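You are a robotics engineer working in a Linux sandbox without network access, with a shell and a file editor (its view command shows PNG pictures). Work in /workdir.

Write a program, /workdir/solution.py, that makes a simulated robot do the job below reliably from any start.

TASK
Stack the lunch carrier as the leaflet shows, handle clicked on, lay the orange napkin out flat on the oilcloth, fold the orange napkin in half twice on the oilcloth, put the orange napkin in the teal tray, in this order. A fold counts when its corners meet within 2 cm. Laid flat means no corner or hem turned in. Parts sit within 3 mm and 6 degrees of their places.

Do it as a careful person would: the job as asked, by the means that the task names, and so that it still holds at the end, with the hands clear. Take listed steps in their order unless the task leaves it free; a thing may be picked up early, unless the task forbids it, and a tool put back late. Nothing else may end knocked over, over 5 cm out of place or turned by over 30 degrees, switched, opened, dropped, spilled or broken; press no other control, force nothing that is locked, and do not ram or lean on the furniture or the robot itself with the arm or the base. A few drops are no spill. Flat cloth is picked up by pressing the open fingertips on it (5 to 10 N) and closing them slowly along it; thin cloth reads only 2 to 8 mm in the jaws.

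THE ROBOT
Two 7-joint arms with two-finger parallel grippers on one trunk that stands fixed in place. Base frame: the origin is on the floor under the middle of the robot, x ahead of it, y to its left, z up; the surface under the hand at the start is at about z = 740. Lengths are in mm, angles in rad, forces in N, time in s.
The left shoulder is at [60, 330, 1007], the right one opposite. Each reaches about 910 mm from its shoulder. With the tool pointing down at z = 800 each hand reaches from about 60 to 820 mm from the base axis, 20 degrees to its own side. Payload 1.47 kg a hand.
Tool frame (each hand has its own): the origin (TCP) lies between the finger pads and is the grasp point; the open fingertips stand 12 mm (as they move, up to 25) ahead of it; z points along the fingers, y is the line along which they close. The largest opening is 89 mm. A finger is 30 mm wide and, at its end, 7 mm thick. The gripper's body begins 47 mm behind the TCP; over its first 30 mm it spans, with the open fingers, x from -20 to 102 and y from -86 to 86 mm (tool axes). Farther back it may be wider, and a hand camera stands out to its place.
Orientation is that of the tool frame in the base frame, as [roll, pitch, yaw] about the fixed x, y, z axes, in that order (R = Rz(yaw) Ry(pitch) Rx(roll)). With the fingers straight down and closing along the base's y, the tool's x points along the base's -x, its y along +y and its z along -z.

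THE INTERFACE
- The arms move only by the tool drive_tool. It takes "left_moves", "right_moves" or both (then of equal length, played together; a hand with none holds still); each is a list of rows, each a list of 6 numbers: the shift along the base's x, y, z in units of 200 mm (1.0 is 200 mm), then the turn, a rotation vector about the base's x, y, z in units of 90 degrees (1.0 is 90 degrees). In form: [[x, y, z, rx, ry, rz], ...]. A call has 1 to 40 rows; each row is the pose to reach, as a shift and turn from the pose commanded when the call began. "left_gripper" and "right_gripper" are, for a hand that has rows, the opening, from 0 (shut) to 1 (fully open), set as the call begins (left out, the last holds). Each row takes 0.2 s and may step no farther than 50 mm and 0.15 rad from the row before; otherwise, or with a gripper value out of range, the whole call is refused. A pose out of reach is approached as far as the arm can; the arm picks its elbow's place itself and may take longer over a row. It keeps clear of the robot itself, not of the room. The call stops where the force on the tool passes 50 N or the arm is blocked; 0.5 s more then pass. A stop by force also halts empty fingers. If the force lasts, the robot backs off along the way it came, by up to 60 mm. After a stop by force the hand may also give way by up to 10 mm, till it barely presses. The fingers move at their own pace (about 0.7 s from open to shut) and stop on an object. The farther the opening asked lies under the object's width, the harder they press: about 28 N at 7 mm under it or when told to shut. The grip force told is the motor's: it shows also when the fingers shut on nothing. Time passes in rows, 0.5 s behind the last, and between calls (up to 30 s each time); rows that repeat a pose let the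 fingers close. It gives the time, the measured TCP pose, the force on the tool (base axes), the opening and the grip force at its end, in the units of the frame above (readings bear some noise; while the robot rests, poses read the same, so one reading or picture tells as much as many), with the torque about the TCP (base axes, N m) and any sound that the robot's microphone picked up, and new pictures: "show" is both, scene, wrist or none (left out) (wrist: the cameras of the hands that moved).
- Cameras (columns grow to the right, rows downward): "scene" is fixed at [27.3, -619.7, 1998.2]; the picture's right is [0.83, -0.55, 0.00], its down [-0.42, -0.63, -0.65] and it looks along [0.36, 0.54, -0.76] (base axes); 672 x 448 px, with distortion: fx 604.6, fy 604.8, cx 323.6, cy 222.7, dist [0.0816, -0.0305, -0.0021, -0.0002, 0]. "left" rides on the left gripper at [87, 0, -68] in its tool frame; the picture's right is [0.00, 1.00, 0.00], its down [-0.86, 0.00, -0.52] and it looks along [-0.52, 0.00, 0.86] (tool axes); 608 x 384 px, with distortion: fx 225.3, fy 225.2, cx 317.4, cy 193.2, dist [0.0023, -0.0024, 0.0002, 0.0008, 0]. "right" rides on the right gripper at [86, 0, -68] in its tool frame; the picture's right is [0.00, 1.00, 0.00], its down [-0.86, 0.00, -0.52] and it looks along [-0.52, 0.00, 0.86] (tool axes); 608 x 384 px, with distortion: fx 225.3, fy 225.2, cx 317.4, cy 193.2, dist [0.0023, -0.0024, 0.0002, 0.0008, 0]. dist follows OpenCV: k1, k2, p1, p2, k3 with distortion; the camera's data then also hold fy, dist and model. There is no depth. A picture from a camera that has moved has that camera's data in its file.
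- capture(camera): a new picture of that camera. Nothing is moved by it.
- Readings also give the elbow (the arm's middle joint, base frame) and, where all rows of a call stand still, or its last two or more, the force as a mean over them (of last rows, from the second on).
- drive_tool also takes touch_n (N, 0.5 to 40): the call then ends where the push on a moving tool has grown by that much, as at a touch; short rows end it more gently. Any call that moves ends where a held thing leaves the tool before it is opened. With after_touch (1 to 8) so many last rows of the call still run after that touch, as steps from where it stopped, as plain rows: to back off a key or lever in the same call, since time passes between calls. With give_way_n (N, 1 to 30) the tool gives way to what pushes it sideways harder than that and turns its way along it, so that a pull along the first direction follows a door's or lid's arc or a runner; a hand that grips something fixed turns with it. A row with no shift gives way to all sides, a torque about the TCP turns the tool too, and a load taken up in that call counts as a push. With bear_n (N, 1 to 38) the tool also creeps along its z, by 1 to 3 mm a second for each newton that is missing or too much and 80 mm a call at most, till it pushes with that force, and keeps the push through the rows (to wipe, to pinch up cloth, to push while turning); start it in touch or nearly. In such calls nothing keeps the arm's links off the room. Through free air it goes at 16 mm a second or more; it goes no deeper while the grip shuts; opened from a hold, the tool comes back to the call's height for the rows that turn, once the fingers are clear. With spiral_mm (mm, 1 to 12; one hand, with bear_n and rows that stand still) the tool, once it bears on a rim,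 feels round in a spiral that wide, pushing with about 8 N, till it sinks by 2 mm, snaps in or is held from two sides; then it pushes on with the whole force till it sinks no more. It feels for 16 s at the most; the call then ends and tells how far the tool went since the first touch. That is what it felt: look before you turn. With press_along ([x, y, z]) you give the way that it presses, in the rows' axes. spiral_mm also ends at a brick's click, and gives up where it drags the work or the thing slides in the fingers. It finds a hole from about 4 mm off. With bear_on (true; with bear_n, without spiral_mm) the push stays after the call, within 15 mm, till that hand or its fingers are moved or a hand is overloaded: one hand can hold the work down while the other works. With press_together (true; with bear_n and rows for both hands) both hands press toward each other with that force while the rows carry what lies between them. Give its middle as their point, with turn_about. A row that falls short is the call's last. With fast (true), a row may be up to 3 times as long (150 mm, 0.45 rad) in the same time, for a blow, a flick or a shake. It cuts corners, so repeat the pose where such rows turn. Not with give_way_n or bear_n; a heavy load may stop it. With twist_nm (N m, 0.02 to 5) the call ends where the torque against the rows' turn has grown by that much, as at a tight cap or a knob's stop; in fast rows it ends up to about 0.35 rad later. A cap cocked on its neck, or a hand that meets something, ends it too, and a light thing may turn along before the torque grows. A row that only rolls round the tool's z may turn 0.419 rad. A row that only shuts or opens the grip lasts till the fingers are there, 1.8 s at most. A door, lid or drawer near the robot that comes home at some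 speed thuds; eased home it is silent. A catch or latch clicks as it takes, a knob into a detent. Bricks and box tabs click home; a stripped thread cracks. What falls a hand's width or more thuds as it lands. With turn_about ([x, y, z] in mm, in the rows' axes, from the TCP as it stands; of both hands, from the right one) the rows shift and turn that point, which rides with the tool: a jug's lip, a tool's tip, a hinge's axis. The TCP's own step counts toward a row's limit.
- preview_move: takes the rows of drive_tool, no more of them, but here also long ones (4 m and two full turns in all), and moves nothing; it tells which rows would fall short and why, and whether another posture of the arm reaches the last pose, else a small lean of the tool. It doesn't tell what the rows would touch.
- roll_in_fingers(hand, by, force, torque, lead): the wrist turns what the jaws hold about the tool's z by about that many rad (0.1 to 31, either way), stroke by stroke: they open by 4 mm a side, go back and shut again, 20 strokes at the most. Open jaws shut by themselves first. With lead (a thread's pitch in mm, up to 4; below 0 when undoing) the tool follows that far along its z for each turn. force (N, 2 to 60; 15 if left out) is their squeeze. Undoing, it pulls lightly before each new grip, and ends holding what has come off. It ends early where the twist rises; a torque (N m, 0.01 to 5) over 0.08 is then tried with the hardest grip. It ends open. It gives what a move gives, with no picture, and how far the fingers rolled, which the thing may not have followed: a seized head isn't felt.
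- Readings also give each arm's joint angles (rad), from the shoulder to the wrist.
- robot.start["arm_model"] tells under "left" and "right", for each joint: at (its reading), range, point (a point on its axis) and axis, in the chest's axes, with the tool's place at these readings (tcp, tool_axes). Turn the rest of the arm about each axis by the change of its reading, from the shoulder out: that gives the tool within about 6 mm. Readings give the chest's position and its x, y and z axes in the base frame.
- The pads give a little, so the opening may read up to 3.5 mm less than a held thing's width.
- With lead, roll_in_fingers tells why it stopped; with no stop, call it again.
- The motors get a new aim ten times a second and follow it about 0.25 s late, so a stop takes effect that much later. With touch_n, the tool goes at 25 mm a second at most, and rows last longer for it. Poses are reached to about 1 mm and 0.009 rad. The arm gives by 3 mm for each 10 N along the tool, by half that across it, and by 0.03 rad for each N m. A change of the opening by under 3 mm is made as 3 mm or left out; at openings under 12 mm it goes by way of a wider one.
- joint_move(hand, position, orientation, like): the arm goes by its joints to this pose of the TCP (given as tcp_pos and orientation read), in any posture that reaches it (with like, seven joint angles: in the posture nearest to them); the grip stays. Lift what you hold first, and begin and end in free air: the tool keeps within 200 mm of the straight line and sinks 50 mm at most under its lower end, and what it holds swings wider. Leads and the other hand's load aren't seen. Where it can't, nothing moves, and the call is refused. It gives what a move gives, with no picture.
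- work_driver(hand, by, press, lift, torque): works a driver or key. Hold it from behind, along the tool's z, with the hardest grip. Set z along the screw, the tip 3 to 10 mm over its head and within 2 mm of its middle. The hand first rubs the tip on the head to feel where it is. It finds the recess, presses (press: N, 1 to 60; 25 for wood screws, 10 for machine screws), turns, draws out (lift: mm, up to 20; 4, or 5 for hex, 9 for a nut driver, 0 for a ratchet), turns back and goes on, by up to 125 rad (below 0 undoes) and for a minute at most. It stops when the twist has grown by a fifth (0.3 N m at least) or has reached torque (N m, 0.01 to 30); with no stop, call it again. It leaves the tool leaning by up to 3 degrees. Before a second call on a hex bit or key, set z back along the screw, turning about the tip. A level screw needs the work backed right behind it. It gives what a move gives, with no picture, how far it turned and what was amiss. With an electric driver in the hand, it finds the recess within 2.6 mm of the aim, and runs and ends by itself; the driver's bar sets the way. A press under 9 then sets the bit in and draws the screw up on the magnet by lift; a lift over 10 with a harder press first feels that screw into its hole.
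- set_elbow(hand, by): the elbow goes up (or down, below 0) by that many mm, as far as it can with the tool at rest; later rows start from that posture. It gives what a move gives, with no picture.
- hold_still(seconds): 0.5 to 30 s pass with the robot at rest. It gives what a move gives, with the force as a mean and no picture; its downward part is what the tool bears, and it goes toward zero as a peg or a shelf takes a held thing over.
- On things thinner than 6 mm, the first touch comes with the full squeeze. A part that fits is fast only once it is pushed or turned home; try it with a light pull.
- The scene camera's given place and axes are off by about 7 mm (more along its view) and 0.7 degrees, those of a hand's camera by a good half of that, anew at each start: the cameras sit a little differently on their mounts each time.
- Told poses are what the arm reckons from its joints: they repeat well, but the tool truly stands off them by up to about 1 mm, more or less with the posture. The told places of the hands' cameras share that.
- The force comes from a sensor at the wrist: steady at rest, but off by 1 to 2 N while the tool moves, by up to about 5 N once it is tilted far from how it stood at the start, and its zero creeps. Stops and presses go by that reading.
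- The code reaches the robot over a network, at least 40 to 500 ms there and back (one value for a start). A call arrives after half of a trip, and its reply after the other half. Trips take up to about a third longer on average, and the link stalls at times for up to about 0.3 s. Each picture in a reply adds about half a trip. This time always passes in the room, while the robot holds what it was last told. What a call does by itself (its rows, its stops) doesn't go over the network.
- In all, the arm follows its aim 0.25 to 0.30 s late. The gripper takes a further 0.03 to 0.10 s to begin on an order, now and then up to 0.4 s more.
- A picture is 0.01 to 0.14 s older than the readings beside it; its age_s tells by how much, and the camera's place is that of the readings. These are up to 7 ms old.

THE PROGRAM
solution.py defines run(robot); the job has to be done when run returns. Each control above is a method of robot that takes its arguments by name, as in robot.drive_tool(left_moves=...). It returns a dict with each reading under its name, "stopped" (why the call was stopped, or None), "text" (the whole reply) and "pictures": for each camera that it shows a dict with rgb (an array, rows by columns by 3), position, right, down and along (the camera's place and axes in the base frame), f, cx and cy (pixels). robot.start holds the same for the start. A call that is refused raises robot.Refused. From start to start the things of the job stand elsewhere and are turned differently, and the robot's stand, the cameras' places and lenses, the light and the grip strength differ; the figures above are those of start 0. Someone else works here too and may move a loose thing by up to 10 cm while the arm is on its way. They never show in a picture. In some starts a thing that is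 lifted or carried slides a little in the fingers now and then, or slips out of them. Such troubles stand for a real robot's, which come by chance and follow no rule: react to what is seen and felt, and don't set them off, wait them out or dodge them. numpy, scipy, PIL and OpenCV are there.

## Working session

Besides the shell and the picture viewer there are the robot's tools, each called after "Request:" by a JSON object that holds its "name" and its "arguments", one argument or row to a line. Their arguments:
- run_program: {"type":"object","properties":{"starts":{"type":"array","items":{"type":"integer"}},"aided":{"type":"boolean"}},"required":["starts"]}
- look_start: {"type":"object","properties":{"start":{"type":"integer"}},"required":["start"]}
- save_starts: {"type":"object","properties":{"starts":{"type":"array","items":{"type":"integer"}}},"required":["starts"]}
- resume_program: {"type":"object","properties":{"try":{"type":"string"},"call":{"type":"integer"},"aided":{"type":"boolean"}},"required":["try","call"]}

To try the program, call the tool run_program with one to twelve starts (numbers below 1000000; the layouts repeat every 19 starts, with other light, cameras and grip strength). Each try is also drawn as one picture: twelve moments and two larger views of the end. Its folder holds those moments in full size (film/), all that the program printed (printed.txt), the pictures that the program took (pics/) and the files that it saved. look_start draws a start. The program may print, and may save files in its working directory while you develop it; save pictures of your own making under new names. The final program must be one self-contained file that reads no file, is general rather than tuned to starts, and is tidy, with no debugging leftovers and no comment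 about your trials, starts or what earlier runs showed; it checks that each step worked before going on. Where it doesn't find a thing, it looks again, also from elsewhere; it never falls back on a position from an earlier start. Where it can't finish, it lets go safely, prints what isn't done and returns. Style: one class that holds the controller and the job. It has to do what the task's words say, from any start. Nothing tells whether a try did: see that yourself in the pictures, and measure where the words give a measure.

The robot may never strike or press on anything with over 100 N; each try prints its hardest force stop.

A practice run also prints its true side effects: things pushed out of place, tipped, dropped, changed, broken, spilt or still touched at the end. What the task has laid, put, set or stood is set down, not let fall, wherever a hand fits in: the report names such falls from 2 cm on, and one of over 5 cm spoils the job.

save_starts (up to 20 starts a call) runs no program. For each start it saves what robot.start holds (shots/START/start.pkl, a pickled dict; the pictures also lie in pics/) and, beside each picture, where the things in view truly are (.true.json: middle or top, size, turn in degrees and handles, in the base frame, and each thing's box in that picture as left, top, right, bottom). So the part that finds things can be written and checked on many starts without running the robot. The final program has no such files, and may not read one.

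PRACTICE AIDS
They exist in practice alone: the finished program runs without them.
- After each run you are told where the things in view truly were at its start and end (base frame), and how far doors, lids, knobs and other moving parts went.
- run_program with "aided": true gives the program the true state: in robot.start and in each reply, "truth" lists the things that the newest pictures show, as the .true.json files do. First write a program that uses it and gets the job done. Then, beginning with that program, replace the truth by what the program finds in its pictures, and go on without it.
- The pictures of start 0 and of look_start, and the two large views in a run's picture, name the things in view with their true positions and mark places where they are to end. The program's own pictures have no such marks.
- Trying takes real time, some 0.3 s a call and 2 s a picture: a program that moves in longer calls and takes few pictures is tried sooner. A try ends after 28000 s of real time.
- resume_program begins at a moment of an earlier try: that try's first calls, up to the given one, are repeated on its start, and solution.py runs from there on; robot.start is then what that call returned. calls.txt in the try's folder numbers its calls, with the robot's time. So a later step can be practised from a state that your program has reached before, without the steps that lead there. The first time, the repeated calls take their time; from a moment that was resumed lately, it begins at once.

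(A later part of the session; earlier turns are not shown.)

```bash
cd /workdir; ls; wc -l src/*.py; cat build.py; cat x_full.py; cat dev.py
```

```text
bak
build.py
cal0.py
cal1.py
cal2.py
core.py
dev.py
e1.py
exp.py
exp_base.py
fk.py
geo.py
job.py
lg
lib0.py
meas.py
off.py
pics
runs
shots
solution.py
src
start0
sub.py
t1.py
t10.py
t11.py
t2.py
t3.py
t4.py
t5.py
t6.py
t7.py
t8.py
t9.py
tl.py
tmp
x_f2.py
x_full.py
x_par.py
x_tr.py
   265 src/00_head.py
   183 src/10_motion.py
   213 src/20_camera.py
    66 src/30_edges.py
   195 src/40_parts.py
   324 src/50_carrier.py
   183 src/60_cloth.py
   295 src/70_handling.py
   256 src/80_napkin.py
    42 src/90_run.py
  2022 total
import glob,sys,pickle,base64
s=''.join(open(f).read() for f in sorted(glob.glob('src/*.py')))
open('job.py','w').write(s)
mem='MEM=None\n'
if len(sys.argv)>2:
    run,n=sys.argv[2],int(sys.argv[3]); sh=pickle.load(open(f'runs/{run}/shot_{n:03d}.pkl','rb'))
    mem='MEM=%r\n'%base64.b64encode(pickle.dumps((sh['memory'],sh['state'])))
    t=sh['state']['time_s']; print([l.strip() for l in open(f'runs/{run}/calls.txt') if 'capture' in l and 0<=float(l.split()[1])-t<3], sh['who'])
if len(sys.argv)>1: s+='\n'+open('dev.py').read()+mem+open(sys.argv[1]).read()
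open('solution.py','w').write(s)
def run(robot):
    j=Dev(robot); j.loud=False; out=[]; n=[0]
    def wrap_step(name,k):
        f=getattr(j,name)
        def g(c):
            if j.state['time_s']>LIMIT: raise KeyboardInterrupt
            j.note=''; j.kind=name
            try: j.attempt(lambda:f(c))
            finally:
                if k is None: n[0]+=1; j.record(f'{n[0]}')
                else:
                    bad='!'*('!' in j.note); j.gaps_between(name); p=np.array(j.T['orange napkin']['own_corners']); d=sorted(norm(a-b) for a,b in combinations(p,2))[k]
                    out.append(f"{f'@{n[0]} '*(k==1)}{name[-3:]}:{d:.0f}{bad}"); n[0]=0
        setattr(j,name,g)
    if robot.start.get('truth'):
        for name,k in (('spread',None),('fold_first',1),('fold_second',5),('put_in_tray',5)): wrap_step(name,k)
    pr=j.progress
    def progress(c):
        r=pr(c); s=j.sheet(c); q=j.corners(c)
        j.log('SEEN',r,'share %.2f'%c.share,'flaw',s and round(s.flaw,1),norm(q-np.roll(q,1,0)),'shot',j.count-1); return r
    j.progress=progress
    sc=j.stack_carrier
    def stack(): sc(); out.append(f"carrier@{j.state['time_s']:.0f}{j.note}")
    j.stack_carrier=stack
    try: j.run()
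    except KeyboardInterrupt: out.append(f'TIME @{n[0]}')
    except Exception as e: j.log('CRASH',traceback.format_exc()); out.append('crash '+repr(e)[:80])
    print(*out)
LIMIT=1300

# ======================================================== development hooks
import pickle, time, traceback
np.set_printoptions(precision=1, suppress=True, linewidth=170)
class Dev(LunchJob):
    count = 0
    def __init__(self, robot):
        super().__init__(robot); self.logf = open('log.txt', 'w'); self.T = {}; self.calls = 0; self.tag = ''
        self.note_truth(robot.start)
        if MEM:
            import base64
            m, st = pickle.loads(base64.b64decode(MEM)); vars(self).update(m); self.state = {**st, **robot.start}; self.count = 0
    def note_truth(self, r):
        self.T.update({t['name']: t for t in r.get('truth') or []})
    def log(self, *a):
        print(f"[{self.state['time_s']:.0f}]", *a, file=self.logf, flush=True)
    def memory(self):
        return {k: v for k, v in vars(self).items() if k not in ('robot', 'state', 'logf') and not callable(v)}
    def look(self, hand):
        r = self.robot.capture(camera=hand); self.note_truth(r); pic = r['pictures'][hand]
        who = '/'.join(f.name for f in traceback.extract_stack()[-4:-1])
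        pickle.dump(dict(pic=pic, hand=hand, who=who, memory=self.memory(), truth=r.get('truth'), state={k: v for k, v in self.state.items() if k not in ('pictures', 'text', 'truth')}), open(f'shot_{self.count:03d}.pkl', 'wb'))
        self.log(f'LOOK {self.count:03d}', hand, who); self.count += 1
        return self.make_view(hand, pic)
    def scene(self):
        r = self.robot.capture(camera='scene'); self.note_truth(r); return r
    def drive(self, **a):
        s = super().drive(**a); t = self.state
        who = '/'.join([f.name for f in traceback.extract_stack()[:-1] if f.name not in ('move', 'move_both', 'go', 'drive')][-2:])
        for h in (LEFT, RIGHT):
            if h + '_moves' in a:
                self.log(who, h[0], len(a[h + '_moves']), self.pose(h)[0], 'F', self.force(h), 'gap', self.gap(h), {k: v for k, v in a.items() if not k.endswith(('moves', 'gripper'))} or '', 'STOP ' + s.split('hand):')[-1][:60] if s else '', 'j', np.array(t[h + '_joint angles']))
        extra = [l for l in t['text'].splitlines() if not l.startswith(('time_s', 'left_', 'right_', 'chest', 'left joints allow', 'right joints allow', 'stopped in row'))]
        if extra: self.log('   text:', ' | '.join(extra)[:400])
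        return s
    def can_follow(self, goals, other_way=False):
        ok = super().can_follow(goals, other_way)
        if not ok or len(goals) > 1: self.log('   preview', ok, self.kind, self.preview[:330].replace('\n', ' | '))
        return ok
    def rearrange(self, hand, pose):
        a = np.array(self.state[hand + '_joint angles']); super().rearrange(hand, pose); self.log('   rearrange', hand, a, np.array(self.state[hand + '_joint angles']))
    def gauge(self, hand, views, freedom=IN_PINCH):
        h = self.held[hand]; old = h.pose
        try: super().gauge(hand, views, freedom)
        finally:
            d = chain(inverse(old), h.pose); self.log('   gauge', h.name, d[0], np.degrees(Rotation.from_matrix(d[1]).as_rotvec()), 'support %.2f' % self.support(views, chain(self.pose(hand), h.pose), SHAPES[h.name], 2))
    def spot(self, name, view):
        ok = super().spot(name, view); p = self.parts.get(name)
        self.log('   spot', name, ok, *((p[0], '%.1f' % heading(p[1][:, 0]), p[1][:, 2]) if ok else ()))
        return ok
    def tell(self, *names):
        for n in names:
            t = self.T.get(n); print(n, t and (t.get('centre'), t.get('yaw'), t.get('tilt'), t.get('foot_top_z')))
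    def track(self, name, view, *a):
        ok = super().track(name, view, *a); p = self.parts[name]; v = self.past_load(view); o = self.shape_of(name)
        self.log('   track', name, ok, p[0], '%.1f' % heading(p[1][:, 0]), 'support %.2f seen %d/%d' % (self.support([v], p, o), self.trace(v, p, o)[3].sum(), len(o.edges)))
        return ok
    def guard(self, *steps):
        try:
            for step in steps: step()
        except RuntimeError as e:
            print('FAIL', e); self.log('FAIL', e)
    def nap(self, tag='', hand=None, say=True):
        if hand: self.look(hand)
        else: self.scene()
        t = self.T['orange napkin']; c = np.array(t['own_corners'])
        line = f"{tag} {c.astype(int).tolist()} open {t['lies_open']} top {t['top_z']:.0f} gaps {self.gap(LEFT)} {self.gap(RIGHT)}".replace(', ', ',')
        self.log('NAP', line)
        if say: print(line)
        return c
    def cheat(self):
        self.scene(); self.oilcloth = vec(*self.T['oilcloth']['top']), np.eye(3)
    def props(self):
        """obstacles from the truth, as if the carrier were finished"""
        self.scene()
        for n, t in ((CARRIER, 'lunch carrier'), (RED, 'red lunch pot'), (YELLOW, 'yellow lunch pot')):
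            self.parts[n] = at_height(self.T[t]['centre'], TABLE), turn(UP, self.T[t]['yaw'] + 180)
        self.stack = [CARRIER, RED, YELLOW, LID, HANDLE, SPOON]
    note = ''; kind = ''
    def rub(self, slides, start, stop, force):
        super().rub(slides, start, stop, force)
        if stop == 0: self.note += ''.join(f" {h[0]}{self.gap(h)}/{np.degrees(np.arcsin(norm(self.tilt(self.pose(h))))):.0f}" for h in slides)
    def record(self, tag):
        self.scene(); t = self.T['orange napkin']; c = np.array(t['own_corners'])
        self.log('REC', tag, '|', self.kind, '|', self.note, '| open', t['lies_open'], 'top %.0f' % t['top_z'], 'sides', norm(c - np.roll(c, -1, 0)).astype(int).tolist(), '| shot', self.count)
    def attempt(self, step):
        try: return step()
        except (RuntimeError, self.robot.Refused) as e:
            self.note += ' !' + str(e)[:60]; self.log('TROUBLE', e)
            if self.loud: print('Trouble', e)
    loud = True
    def gaps_between(self, tag):
        self.scene(); t = self.T['orange napkin']; c = np.array(t['own_corners'])
        d = sorted(int(norm(a - b)) for a, b in combinations(c, 2))
        line = f"{tag} {self.note} d {d} top {t['top_z']:.0f} open {t['lies_open']} {(c - self.oilcloth[0]).astype(int).tolist()}".replace(', ', ',')
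        self.log('FOLD', line); self.note = ''; return line
```

```bash
cd /workdir; cat src/00_head.py src/10_motion.py
```

```text
"""Stack the lunch carrier, then spread the napkin, fold it twice and lay it in the tray.

Lengths are in mm and angles in degrees unless a name says otherwise. A pose is a pair
(position, rotation matrix) in the base frame.
"""
from functools import lru_cache
from itertools import combinations, islice, product
from types import SimpleNamespace

import cv2
import numpy as np
from scipy import ndimage
from scipy.optimize import least_squares
from scipy.spatial.transform import Rotation

LEFT, RIGHT = "left", "right"
OTHER = {LEFT: RIGHT, RIGHT: LEFT}
X, Y, UP = np.eye(3)
TABLE, TABLE_EDGE = 740.0, 300.0

# The robot.
SHOULDER = {LEFT: np.array([60.0, 330.0, 1007.0]), RIGHT: np.array([60.0, -330.0, 1007.0])}
ARM_LENGTH, FOREARM, WRIST_OFFSET, WRIST_BULGE, TOOL_LENGTH = 648.0, 351.0, 76.0, 62.0, 247.0
FULL_GAP, FINGER_HALF_WIDTH = 89.0, 14.0
DOWN = np.diag([-1.0, 1.0, -1.0])
CAMERA_PLACE = np.array([86.5, 0.0, -68.0])
CAMERA_ALONG = np.array([-0.518, 0.0, 0.855])
SAFE_HEIGHT = 1005.0
EASY_JOINTS = (0.0, -0.5, 0.0, 2.2, 0.0, 1.3, 0.0)

# The things of the job.
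OILCLOTH_HALF = np.array([200.0, 190.0])
DOT_PITCH = np.array([40.0, 38.0])
POT_RADIUS, POT_HEIGHT, RIM_RADIUS = 55.5, 54.0, 53.3
ROD_OFFSET, ROD_HEIGHT = 68.0, 191.0
SOCKET_OFFSET, SOCKET_HEIGHT = 80.0, 45.0
TIER, HANDLE_FOOT, SPOON_FOOT = 48.0, 177.0, 4.0
# The napkin's plaid: squares to a side, their size and pitch, and how far the outer ones lie from a hem.
NAPKIN = 310.0
SQUARES, SQUARE, PLAID_PITCH, HEM_MARGINS = 8, 27.0, 38.8, np.array([13.8, 24.0])
CARRIER, RED, YELLOW, LID, HANDLE, SPOON = "carrier", "red pot", "yellow pot", "lid", "handle", "spoon"

# How the inside of an edge differs from its outside.
ANY, DARK, REDDISH, GREEN = range(4)


def vec(*values):
    return np.array(values, float)


def norm(v):
    return np.linalg.norm(v, axis=-1)


def unit(v):
    v = np.asarray(v, float)
    return v / np.maximum(norm(v), 1e-9)[..., None]


def at_height(point, z):
    return vec(point[0], point[1], z)


def heading(v):
    return np.degrees(np.arctan2(v[1], v[0]))


def toward(angle):
    return vec(np.cos(np.radians(angle)), np.sin(np.radians(angle)), 0.0)


def wrap(value, period=360.0):
    return (value + period / 2) % period - period / 2


def turn(axis, angle):
    return Rotation.from_rotvec(unit(axis) * np.radians(angle)).as_matrix()


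def facing(yaw, pitch=0.0):
    """Tool pointing down, its camera looking toward yaw; pitch tips the fingers to the camera's side."""
    return turn(UP, yaw) @ turn(Y, pitch) @ DOWN


def axes(z, x):
    """Rotation with the given z axis and an x axis as near to x as it can be."""
    y = unit(np.cross(z, x))
    return np.column_stack([np.cross(y, unit(z)), y, unit(z)])


def apply(pose, points):
    return np.asarray(points, float) @ pose[1].T + pose[0]


def chain(a, b):
    return apply(a, b[0]), a[1] @ b[1]


def inverse(pose):
    return -pose[1].T @ pose[0], pose[1].T


def shifted(pose, by):
    return pose[0] + by, pose[1]


def nudged(pose, change):
    """The pose after a shift (first three values) and a turn in rad (last three) along its own axes."""
    return chain(pose, (change[:3], Rotation.from_rotvec(change[3:]).as_matrix()))


def angle_between(a, b):
    return np.degrees(Rotation.from_matrix(a @ b.T).magnitude())


def poses_between(a, b):
    """Closely spaced poses on the straight way from one pose to another."""
    change = Rotation.from_matrix(b[1] @ a[1].T).as_rotvec()
    return [(a[0] + share * (b[0] - a[0]), Rotation.from_rotvec(share * change).as_matrix() @ a[1])
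            for share in np.linspace(0, 1, 2 + int(norm(b[0] - a[0]) / 20 + norm(change) / 0.15))]


def box_corners(xs, ys, zs):
    return np.array([(x, y, z) for x in xs for y in ys for z in zs], float)


def grid(xs, ys, z):
    return np.stack(np.broadcast_arrays(np.asarray(xs, float)[:, None], np.asarray(ys, float)[None, :], z), -1)


def edge_rows(points, tangents, tube=0.0, section=(0, 0), contrast=ANY, end=(0, 0, 0)):
    """Samples of an edge; seen from above, its outside lies to the right of the tangent.

    The edge may be the outline of a bar with a rounding radius (tube) and a half width and height (section).
    The edge across a bar's end gives the way that the end faces.
    """
    tangents = tangents + 0 * points
    up = np.where(abs(tangents[:, 2:]) > 0.9, Y, UP)
    return np.column_stack([points, tangents, section[0] * np.cross(tangents, up), section[1] * up,
                            np.tile([*end, tube, contrast], (len(points), 1))])


def ring(radius, count):
    return radius * np.array([toward(angle) for angle in np.arange(count) * 360 / count])


def circle_edge(centre, radius, count, sense=1, **profile):
    return edge_rows(centre + ring(radius, count), np.cross(UP, ring(sense, count)), **profile)


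def line_edge(start, stop, count, **profile):
    return edge_rows(np.linspace(start, stop, 2 * count + 1)[1::2], unit(np.subtract(stop, start)), **profile)


def both_sides(start, stop, count, **profile):
    return np.vstack([line_edge(start, stop, count, **profile), line_edge(stop, start, count, **profile)])


def shape(*edges, body_height=-np.inf):
    """The edges of a part in its own frame; a pot-wide body of this height may hide some."""
    return SimpleNamespace(edges=np.vstack(edges), body_height=body_height)


def rim_edges(foot):
    return np.vstack([circle_edge((foot + 52.8) * UP, RIM_RADIUS, 48, sense, section=(1.45, 1.1), contrast=DARK)
                      for sense in (1, -1)])


def ear_edges(z):
    """The two flat ears that take the rods, along x."""
    corners = vec((59, -11, 0), (79, -11, 0), (79, 11, 0), (59, 11, 0))
    return np.vstack([line_edge(side * a + z * UP, side * b + z * UP, 8)
                      for side in (1, -1) for a, b in zip(corners, corners[1:])])


def rod_edges(z):
    """The topmost ears, at a height, and the rods above them."""
    rods = [both_sides((x, 0, z + 12), (x, 0, ROD_HEIGHT - 12), int((ROD_HEIGHT - z) / 10), tube=3)
            for x in (ROD_OFFSET, -ROD_OFFSET)]
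    return np.vstack(rods + [ear_edges(z)])


def knob_edges(foot):
    return circle_edge((foot + 26) * UP, 8.8, 12, tube=2, contrast=DARK)


def disc_edges(foot):
    return circle_edge((foot + 7.6) * UP, 55.2, 48, tube=1)


def bar_edges(foot):
    """The handle's bar, along x; the caps under it end at its foot."""
    middle, profile = (foot + 22) * UP, dict(tube=4.5, contrast=REDDISH)
    ends = [line_edge(middle + 72.5 * x - 4 * along, middle + 72.5 * x + 4 * along, 8, section=(0, 3.3), end=x, **profile)
            for x in (X, -X) for along in (Y, UP)]
    return np.vstack(ends + [both_sides(middle - 72 * X, middle + 72 * X, 24, section=(4.2, 3.3), **profile)])


def grip_edges():
    """The spoon's green grip, which rises along z from its end."""
    ends = [line_edge(4 * UP - 2 * along, 4 * UP + 2 * along, 5, tube=4, contrast=GREEN, end=-UP) for along in (X, Y)]
    return np.vstack(ends + [both_sides(6 * UP, 82 * UP, 20, tube=6, contrast=GREEN)])


def bowl_edges():
    """The rim of the spoon's bowl, which is wide along x and hollow toward -y."""
    flat = vec((16, 0, 0), (0, 0, 24), (0, 0, 0))
    return edge_rows(ring(1, 24) @ flat + (0, -1, 128), unit(np.cross(UP, ring(1, 24)) @ flat))


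RIM = shape(rim_edges(0))
EARS = shape(ear_edges(45.6), body_height=POT_HEIGHT)
POT = shape(RIM.edges, EARS.edges, *[circle_edge(vec(x, 0, 45.6), 4, 8) for x in (ROD_OFFSET, -ROD_OFFSET)],
            body_height=POT_HEIGHT)
DISC, KNOB = shape(disc_edges(0)), shape(knob_edges(0))
SOCKET = shape(circle_edge(vec(0, SOCKET_OFFSET, SOCKET_HEIGHT), 7.5, 16, contrast=DARK))
BAR, GRIP = shape(bar_edges(0)), shape(grip_edges())
SHAPES = {RED: POT, YELLOW: POT, LID: shape(DISC.edges, KNOB.edges), HANDLE: BAR,
          SPOON: shape(GRIP.edges, bowl_edges())}

# Convex pieces that cover what a held part hides from the camera.
POT_BULK = [np.vstack([ring(POT_RADIUS, 24) + z * UP for z in (0, POT_HEIGHT)]),
            box_corners((-79, 79), (-11, 11), (43, 46))]
BULK = {RED: POT_BULK, YELLOW: POT_BULK, LID: [SHAPES[LID].edges[:, :3]],
        HANDLE: [box_corners((-77, 77), (-9, 9), (0, 30))],
        SPOON: [box_corners((-6, 6), (-6, 6), (0, 104)), box_corners((-16, 16), (-6, 8), (104, 152))]}

# How far a part may be off along and about its own axes when its pose is fitted.
ON_TABLE = (20, 20, 0.3, 0.02, 0.02, 10)
IN_PINCH = (3, 3, 3, 4, 4, 3)

POT_GAP, PINCH_GAP, SLACK_GAP = 24.0, 40.0, 32.0
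TRAY_HALF, TRAY_HEIGHT, TRAY_FLOOR = 110.0, 30.0, 4.0
HEADROOM, HOVERS = 35.0, (240, 180, 120, 70, 22)
MOST_LAYS = 70
# Shares of the way along and of the way down, as hanging cloth is laid.
LAY_PATH = ((0, 0), (0.2, 0.05), (0.45, 0.28), (0.72, 0.62), (0.92, 0.9), (1.0, 1.0))
SPOON_WATCH = vec(450, -10, 1010), facing(270, 90)
CALIBRATION_VIEWS = {
    LEFT: [(60, -70, 200, 20), (-90, -30, 280, 10), (0, 110, 110, 20), (0, 0, 250, 10), (-40, 40, 160, 20)],
    RIGHT: [(20, -130, 170, 20), (-150, 20, 110, 15), (-130, -130, 260, 20), (-60, -90, 150, 0), (-60, -90, 230, 20)]}
SEARCH_VIEWS = [(570, -100, 180), (440, -20, 110), (650, -150, 200), (430, -150, 180), (560, 80, 150), (450, 150, 220)]


class LunchJob:
    """The two-arm controller and the job it does."""

    def __init__(self, robot):
        self.robot = robot
        self.state = dict(robot.start)
        self.mount = {LEFT: np.zeros(6), RIGHT: np.zeros(6)}
        self.oilcloth = None
        self.sound = ""
        self.aim = {}
        self.parts = {}
        self.stack = [CARRIER]
        self.held = {LEFT: None, RIGHT: None}
        self.clicked = False
        self.napkin = None
        self.tray = None
        self.misses = []
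        self.last_held = None
        self.chance = np.random.default_rng(0)
        self.slides, self.stalls, self.widest = 0, 0, 0.0

    # ---------------------------------------------------------------- moving the arms

    def pose(self, hand):
        return (vec(*self.state[hand + "_tcp_pos"]),
                Rotation.from_euler("xyz", self.state[hand + "_orientation"]).as_matrix())

    def gap(self, hand):
        return self.state[hand + "_finger_gap"]

    def force(self, hand):
        return vec(*self.state[hand + "_ft_force"])

    @staticmethod
    def tip_length(gap):
        """How far the fingertips stand ahead of the TCP at this opening."""
        return np.sqrt(55.0 ** 2 - (gap / 2 - 9) ** 2) - 30

    @staticmethod
    def lean_and_twist(rotation):
        """Split a tool rotation into a lean from straight down (rotation vector) and a twist, in rad."""
        axis = np.cross(-UP, rotation[:, 2])
        lean = unit(axis) * np.arctan2(norm(axis), -rotation[2, 2])
        rest = Rotation.from_rotvec(-lean).as_matrix() @ rotation @ DOWN
        return lean, np.arctan2(rest[1, 0], rest[0, 0])

    @staticmethod
    def wrist(hand, pose):
        """Where the forearm ends when the tool has this pose."""
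        along = pose[1][:, 2]
        flange = pose[0] - TOOL_LENGTH * along
        back = SHOULDER[hand] - flange
        return flange + WRIST_OFFSET * unit(back - (back @ along) * along)

    def spare_reach(self, hand, pose):
        return ARM_LENGTH - norm(self.wrist(hand, pose) - SHOULDER[hand])

    def spare_twist(self, hand, pose):
        """Roughly how many degrees the last joint stays from its stops at this pose."""
        twist = np.degrees(self.lean_and_twist(pose[1])[1])
        return abs(wrap(twist - heading(pose[0] - SHOULDER[hand])))

    def tracks(self, goals, step, other_way=False):
        """Cut the hands' lists of poses into rows, turning each wrist the way that its last joint should allow."""
        legs = {}
        for hand, poses in goals.items():
            position, rotation = self.pose(hand)
            lean, twist = self.lean_and_twist(rotation)
            last_joint = self.state[hand + "_joint angles"][6] * (1 if hand == RIGHT else -1)
            middle = twist + last_joint - np.radians(heading(position - SHOULDER[hand]))
            legs[hand] = [np.r_[position, lean, twist]]
            for position, rotation in poses:
                lean, new = self.lean_and_twist(rotation)
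                near = twist + wrap(new - twist, 2 * np.pi)
                centre = middle + np.radians(heading(position - SHOULDER[hand]))
                if abs(near - twist) > 0.3:
                    near = centre + wrap(new - centre, 2 * np.pi)
                    near -= other_way * 2 * np.pi * np.sign(near - twist)
                twist = near
                legs[hand].append(np.r_[position, lean, twist])
        rows = {hand: [] for hand in goals}
        for k in range(len(next(iter(goals.values())))):
            changes = {hand: leg[k + 1] - leg[k] for hand, leg in legs.items()}
            count = 1 + int(max(max(norm(d[:3]) / step, (norm(d[3:6]) + abs(d[6])) / max(0.13, step / 350))
                                for d in changes.values()))
            for hand, change in changes.items():
                for q in legs[hand][k] + np.arange(1, count + 1)[:, None] / count * change:
                    rotation = Rotation.from_rotvec(q[3:6]) * Rotation.from_rotvec(q[6] * UP)
                    rows[hand].append((q[:3], rotation.as_matrix() @ DOWN))
        return rows

    def commanded(self, hand):
        """The pose that the next rows will count from."""
        return self.aim[hand] if hand in self.aim and self.error(hand, self.aim[hand]) < 3 else self.pose(hand)

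    def drive(self, **arguments):
        reply = self.robot.drive_tool(**arguments)
        self.state.update(reply)
        self.sound = str(reply.get("heard", ""))
        if reply["stopped"] or "bear_n" in arguments:
            self.aim.clear()
        return reply["stopped"]

    @staticmethod
    def as_rows(origin, track):
        return np.array([np.r_[(p - origin[0]) / 200, Rotation.from_matrix(r @ origin[1].T).as_rotvec() / (np.pi / 2)]
                         for p, r in track])

    def can_follow(self, goals, other_way=False):
        """Ask the robot whether the hands could follow these lists of poses together."""
        rows = {hand + "_moves": self.as_rows(self.commanded(hand), track[::-(len(track) // 40 + 1)][::-1]).tolist()
                for hand, track in self.tracks(goals, 45, other_way).items()}
        try:
            self.preview = self.robot.preview_move(**rows)["text"]
            return "every row is in reach" in self.preview
        except self.robot.Refused as e:
            self.preview = str(e)
            return False

    def move_both(self, goals, gaps=None, step=45.0, rest=0, other_way=False, **options):
        """Lead the hands through their poses together; returns why the motion stopped early, or None."""
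        tracks = {hand: rows + rows[-1:] * rest for hand, rows in self.tracks(goals, step, other_way).items()}
        origin = {hand: self.commanded(hand) for hand in goals}
        arguments = {hand + "_gripper": float(np.clip(gap / FULL_GAP, 0, 1)) for hand, gap in (gaps or {}).items()}
        while any(tracks.values()):
            rows = {hand: self.as_rows(origin[hand], track[:40]) for hand, track in tracks.items()}
            count = min(int(np.cumprod(norm(r[:, 3:]) < 1.6).sum()) for r in rows.values())
            stopped = self.drive(**{hand + "_moves": r[:count].tolist() for hand, r in rows.items()},
                                 **arguments, **options)
            if stopped:
                return stopped
            origin = {hand: track[count - 1] for hand, track in tracks.items()}
            self.aim.update(origin)
            tracks = {hand: track[count:] for hand, track in tracks.items()}
        return None

    def move(self, hand, *poses, gap=None, **options):
        return self.move_both({hand: poses}, None if gap is None else {hand: gap}, **options)

    def shift(self, hand, by, **options):
        return self.move(hand, shifted(self.pose(hand), by), **options)

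    def set_gap(self, hand, gap, rows=1, **options):
        return self.drive(**{hand + "_moves": [[0.0] * 6] * rows, hand + "_gripper": gap / FULL_GAP}, **options)

    def error(self, hand, pose):
        """Distance from a pose, with each degree counted as 2 mm."""
        here = self.pose(hand)
        return max(norm(here[0] - pose[0]), 2 * angle_between(here[1], pose[1]))

    def settle(self, hand, pose, tolerance=1.0):
        """Close in on a pose in free air."""
        for _ in range(3):
            if self.error(hand, pose) < tolerance:
                break
            self.move(hand, pose, step=20, rest=1)

    def within_reach(self, hand, pose):
        """The pose, drawn toward the shoulder as far as the arm needs."""
        inward = unit(at_height(SHOULDER[hand] - pose[0], 0))
        for _ in range(60):
            if self.spare_reach(hand, pose) > 6:
                break
            pose = shifted(pose, 4 * inward)
        return pose

    def column(self, hand, pose, height):
        """Poses that rise from a pose to a height, as steeply as the arm's reach allows."""
        levels = np.linspace(pose[0][2], height, int(max(height - pose[0][2], 0) / 43) + 2)[1:]
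        return [self.within_reach(hand, (at_height(pose[0], z), pose[1])) for z in levels if z > pose[0][2] + 1]

    def go(self, hand, *poses, **options):
        """Move through free air; anything that stops the arm is an error."""
        stopped = self.move(hand, *poses, **options)
        if stopped:
            raise RuntimeError(f"the {hand} arm was stopped: {stopped}")

    def travel(self, hand, pose, height=SAFE_HEIGHT, **options):
        """Go to a pose by way of a height that clears everything on the table."""
        poses = self.column(hand, self.pose(hand), height) + self.column(hand, pose, height)[::-1] + [pose]
        turning = angle_between(pose[1], self.pose(hand)[1]) > 20
        other_way = turning and not self.can_follow({hand: poses}) and self.can_follow({hand: poses}, True)
        self.go(hand, *poses, rest=2, other_way=other_way, **options)
        if self.error(hand, pose) > 8:
            self.rearrange(hand, pose)

    def rearrange(self, hand, pose):
        """Let the arm take its easiest posture for a pose in free air."""
        if min(pose[0][2], self.pose(hand)[0][2]) < TABLE + 110:
            raise RuntimeError(f"the {hand} arm is too low to take another posture")
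        orientation = Rotation.from_matrix(pose[1]).as_euler("xyz").tolist()
        self.state.update(self.robot.joint_move(hand=hand, position=pose[0].tolist(), orientation=orientation,
                                                like=list(EASY_JOINTS)))

    def unwind(self, hand):
        """Bring an elbow that has wandered aside back up, away from the table and the other arm."""
        if abs(self.state[hand + "_joint angles"][2]) > 0.45:
            self.attempt(lambda: self.rearrange(hand, self.pose(hand)))

    def park(self, hand):
        side = np.sign(SHOULDER[hand][1])
        self.travel(hand, (vec(420, 480 * side, SAFE_HEIGHT + 20), facing(180)))
        self.unwind(hand)
```

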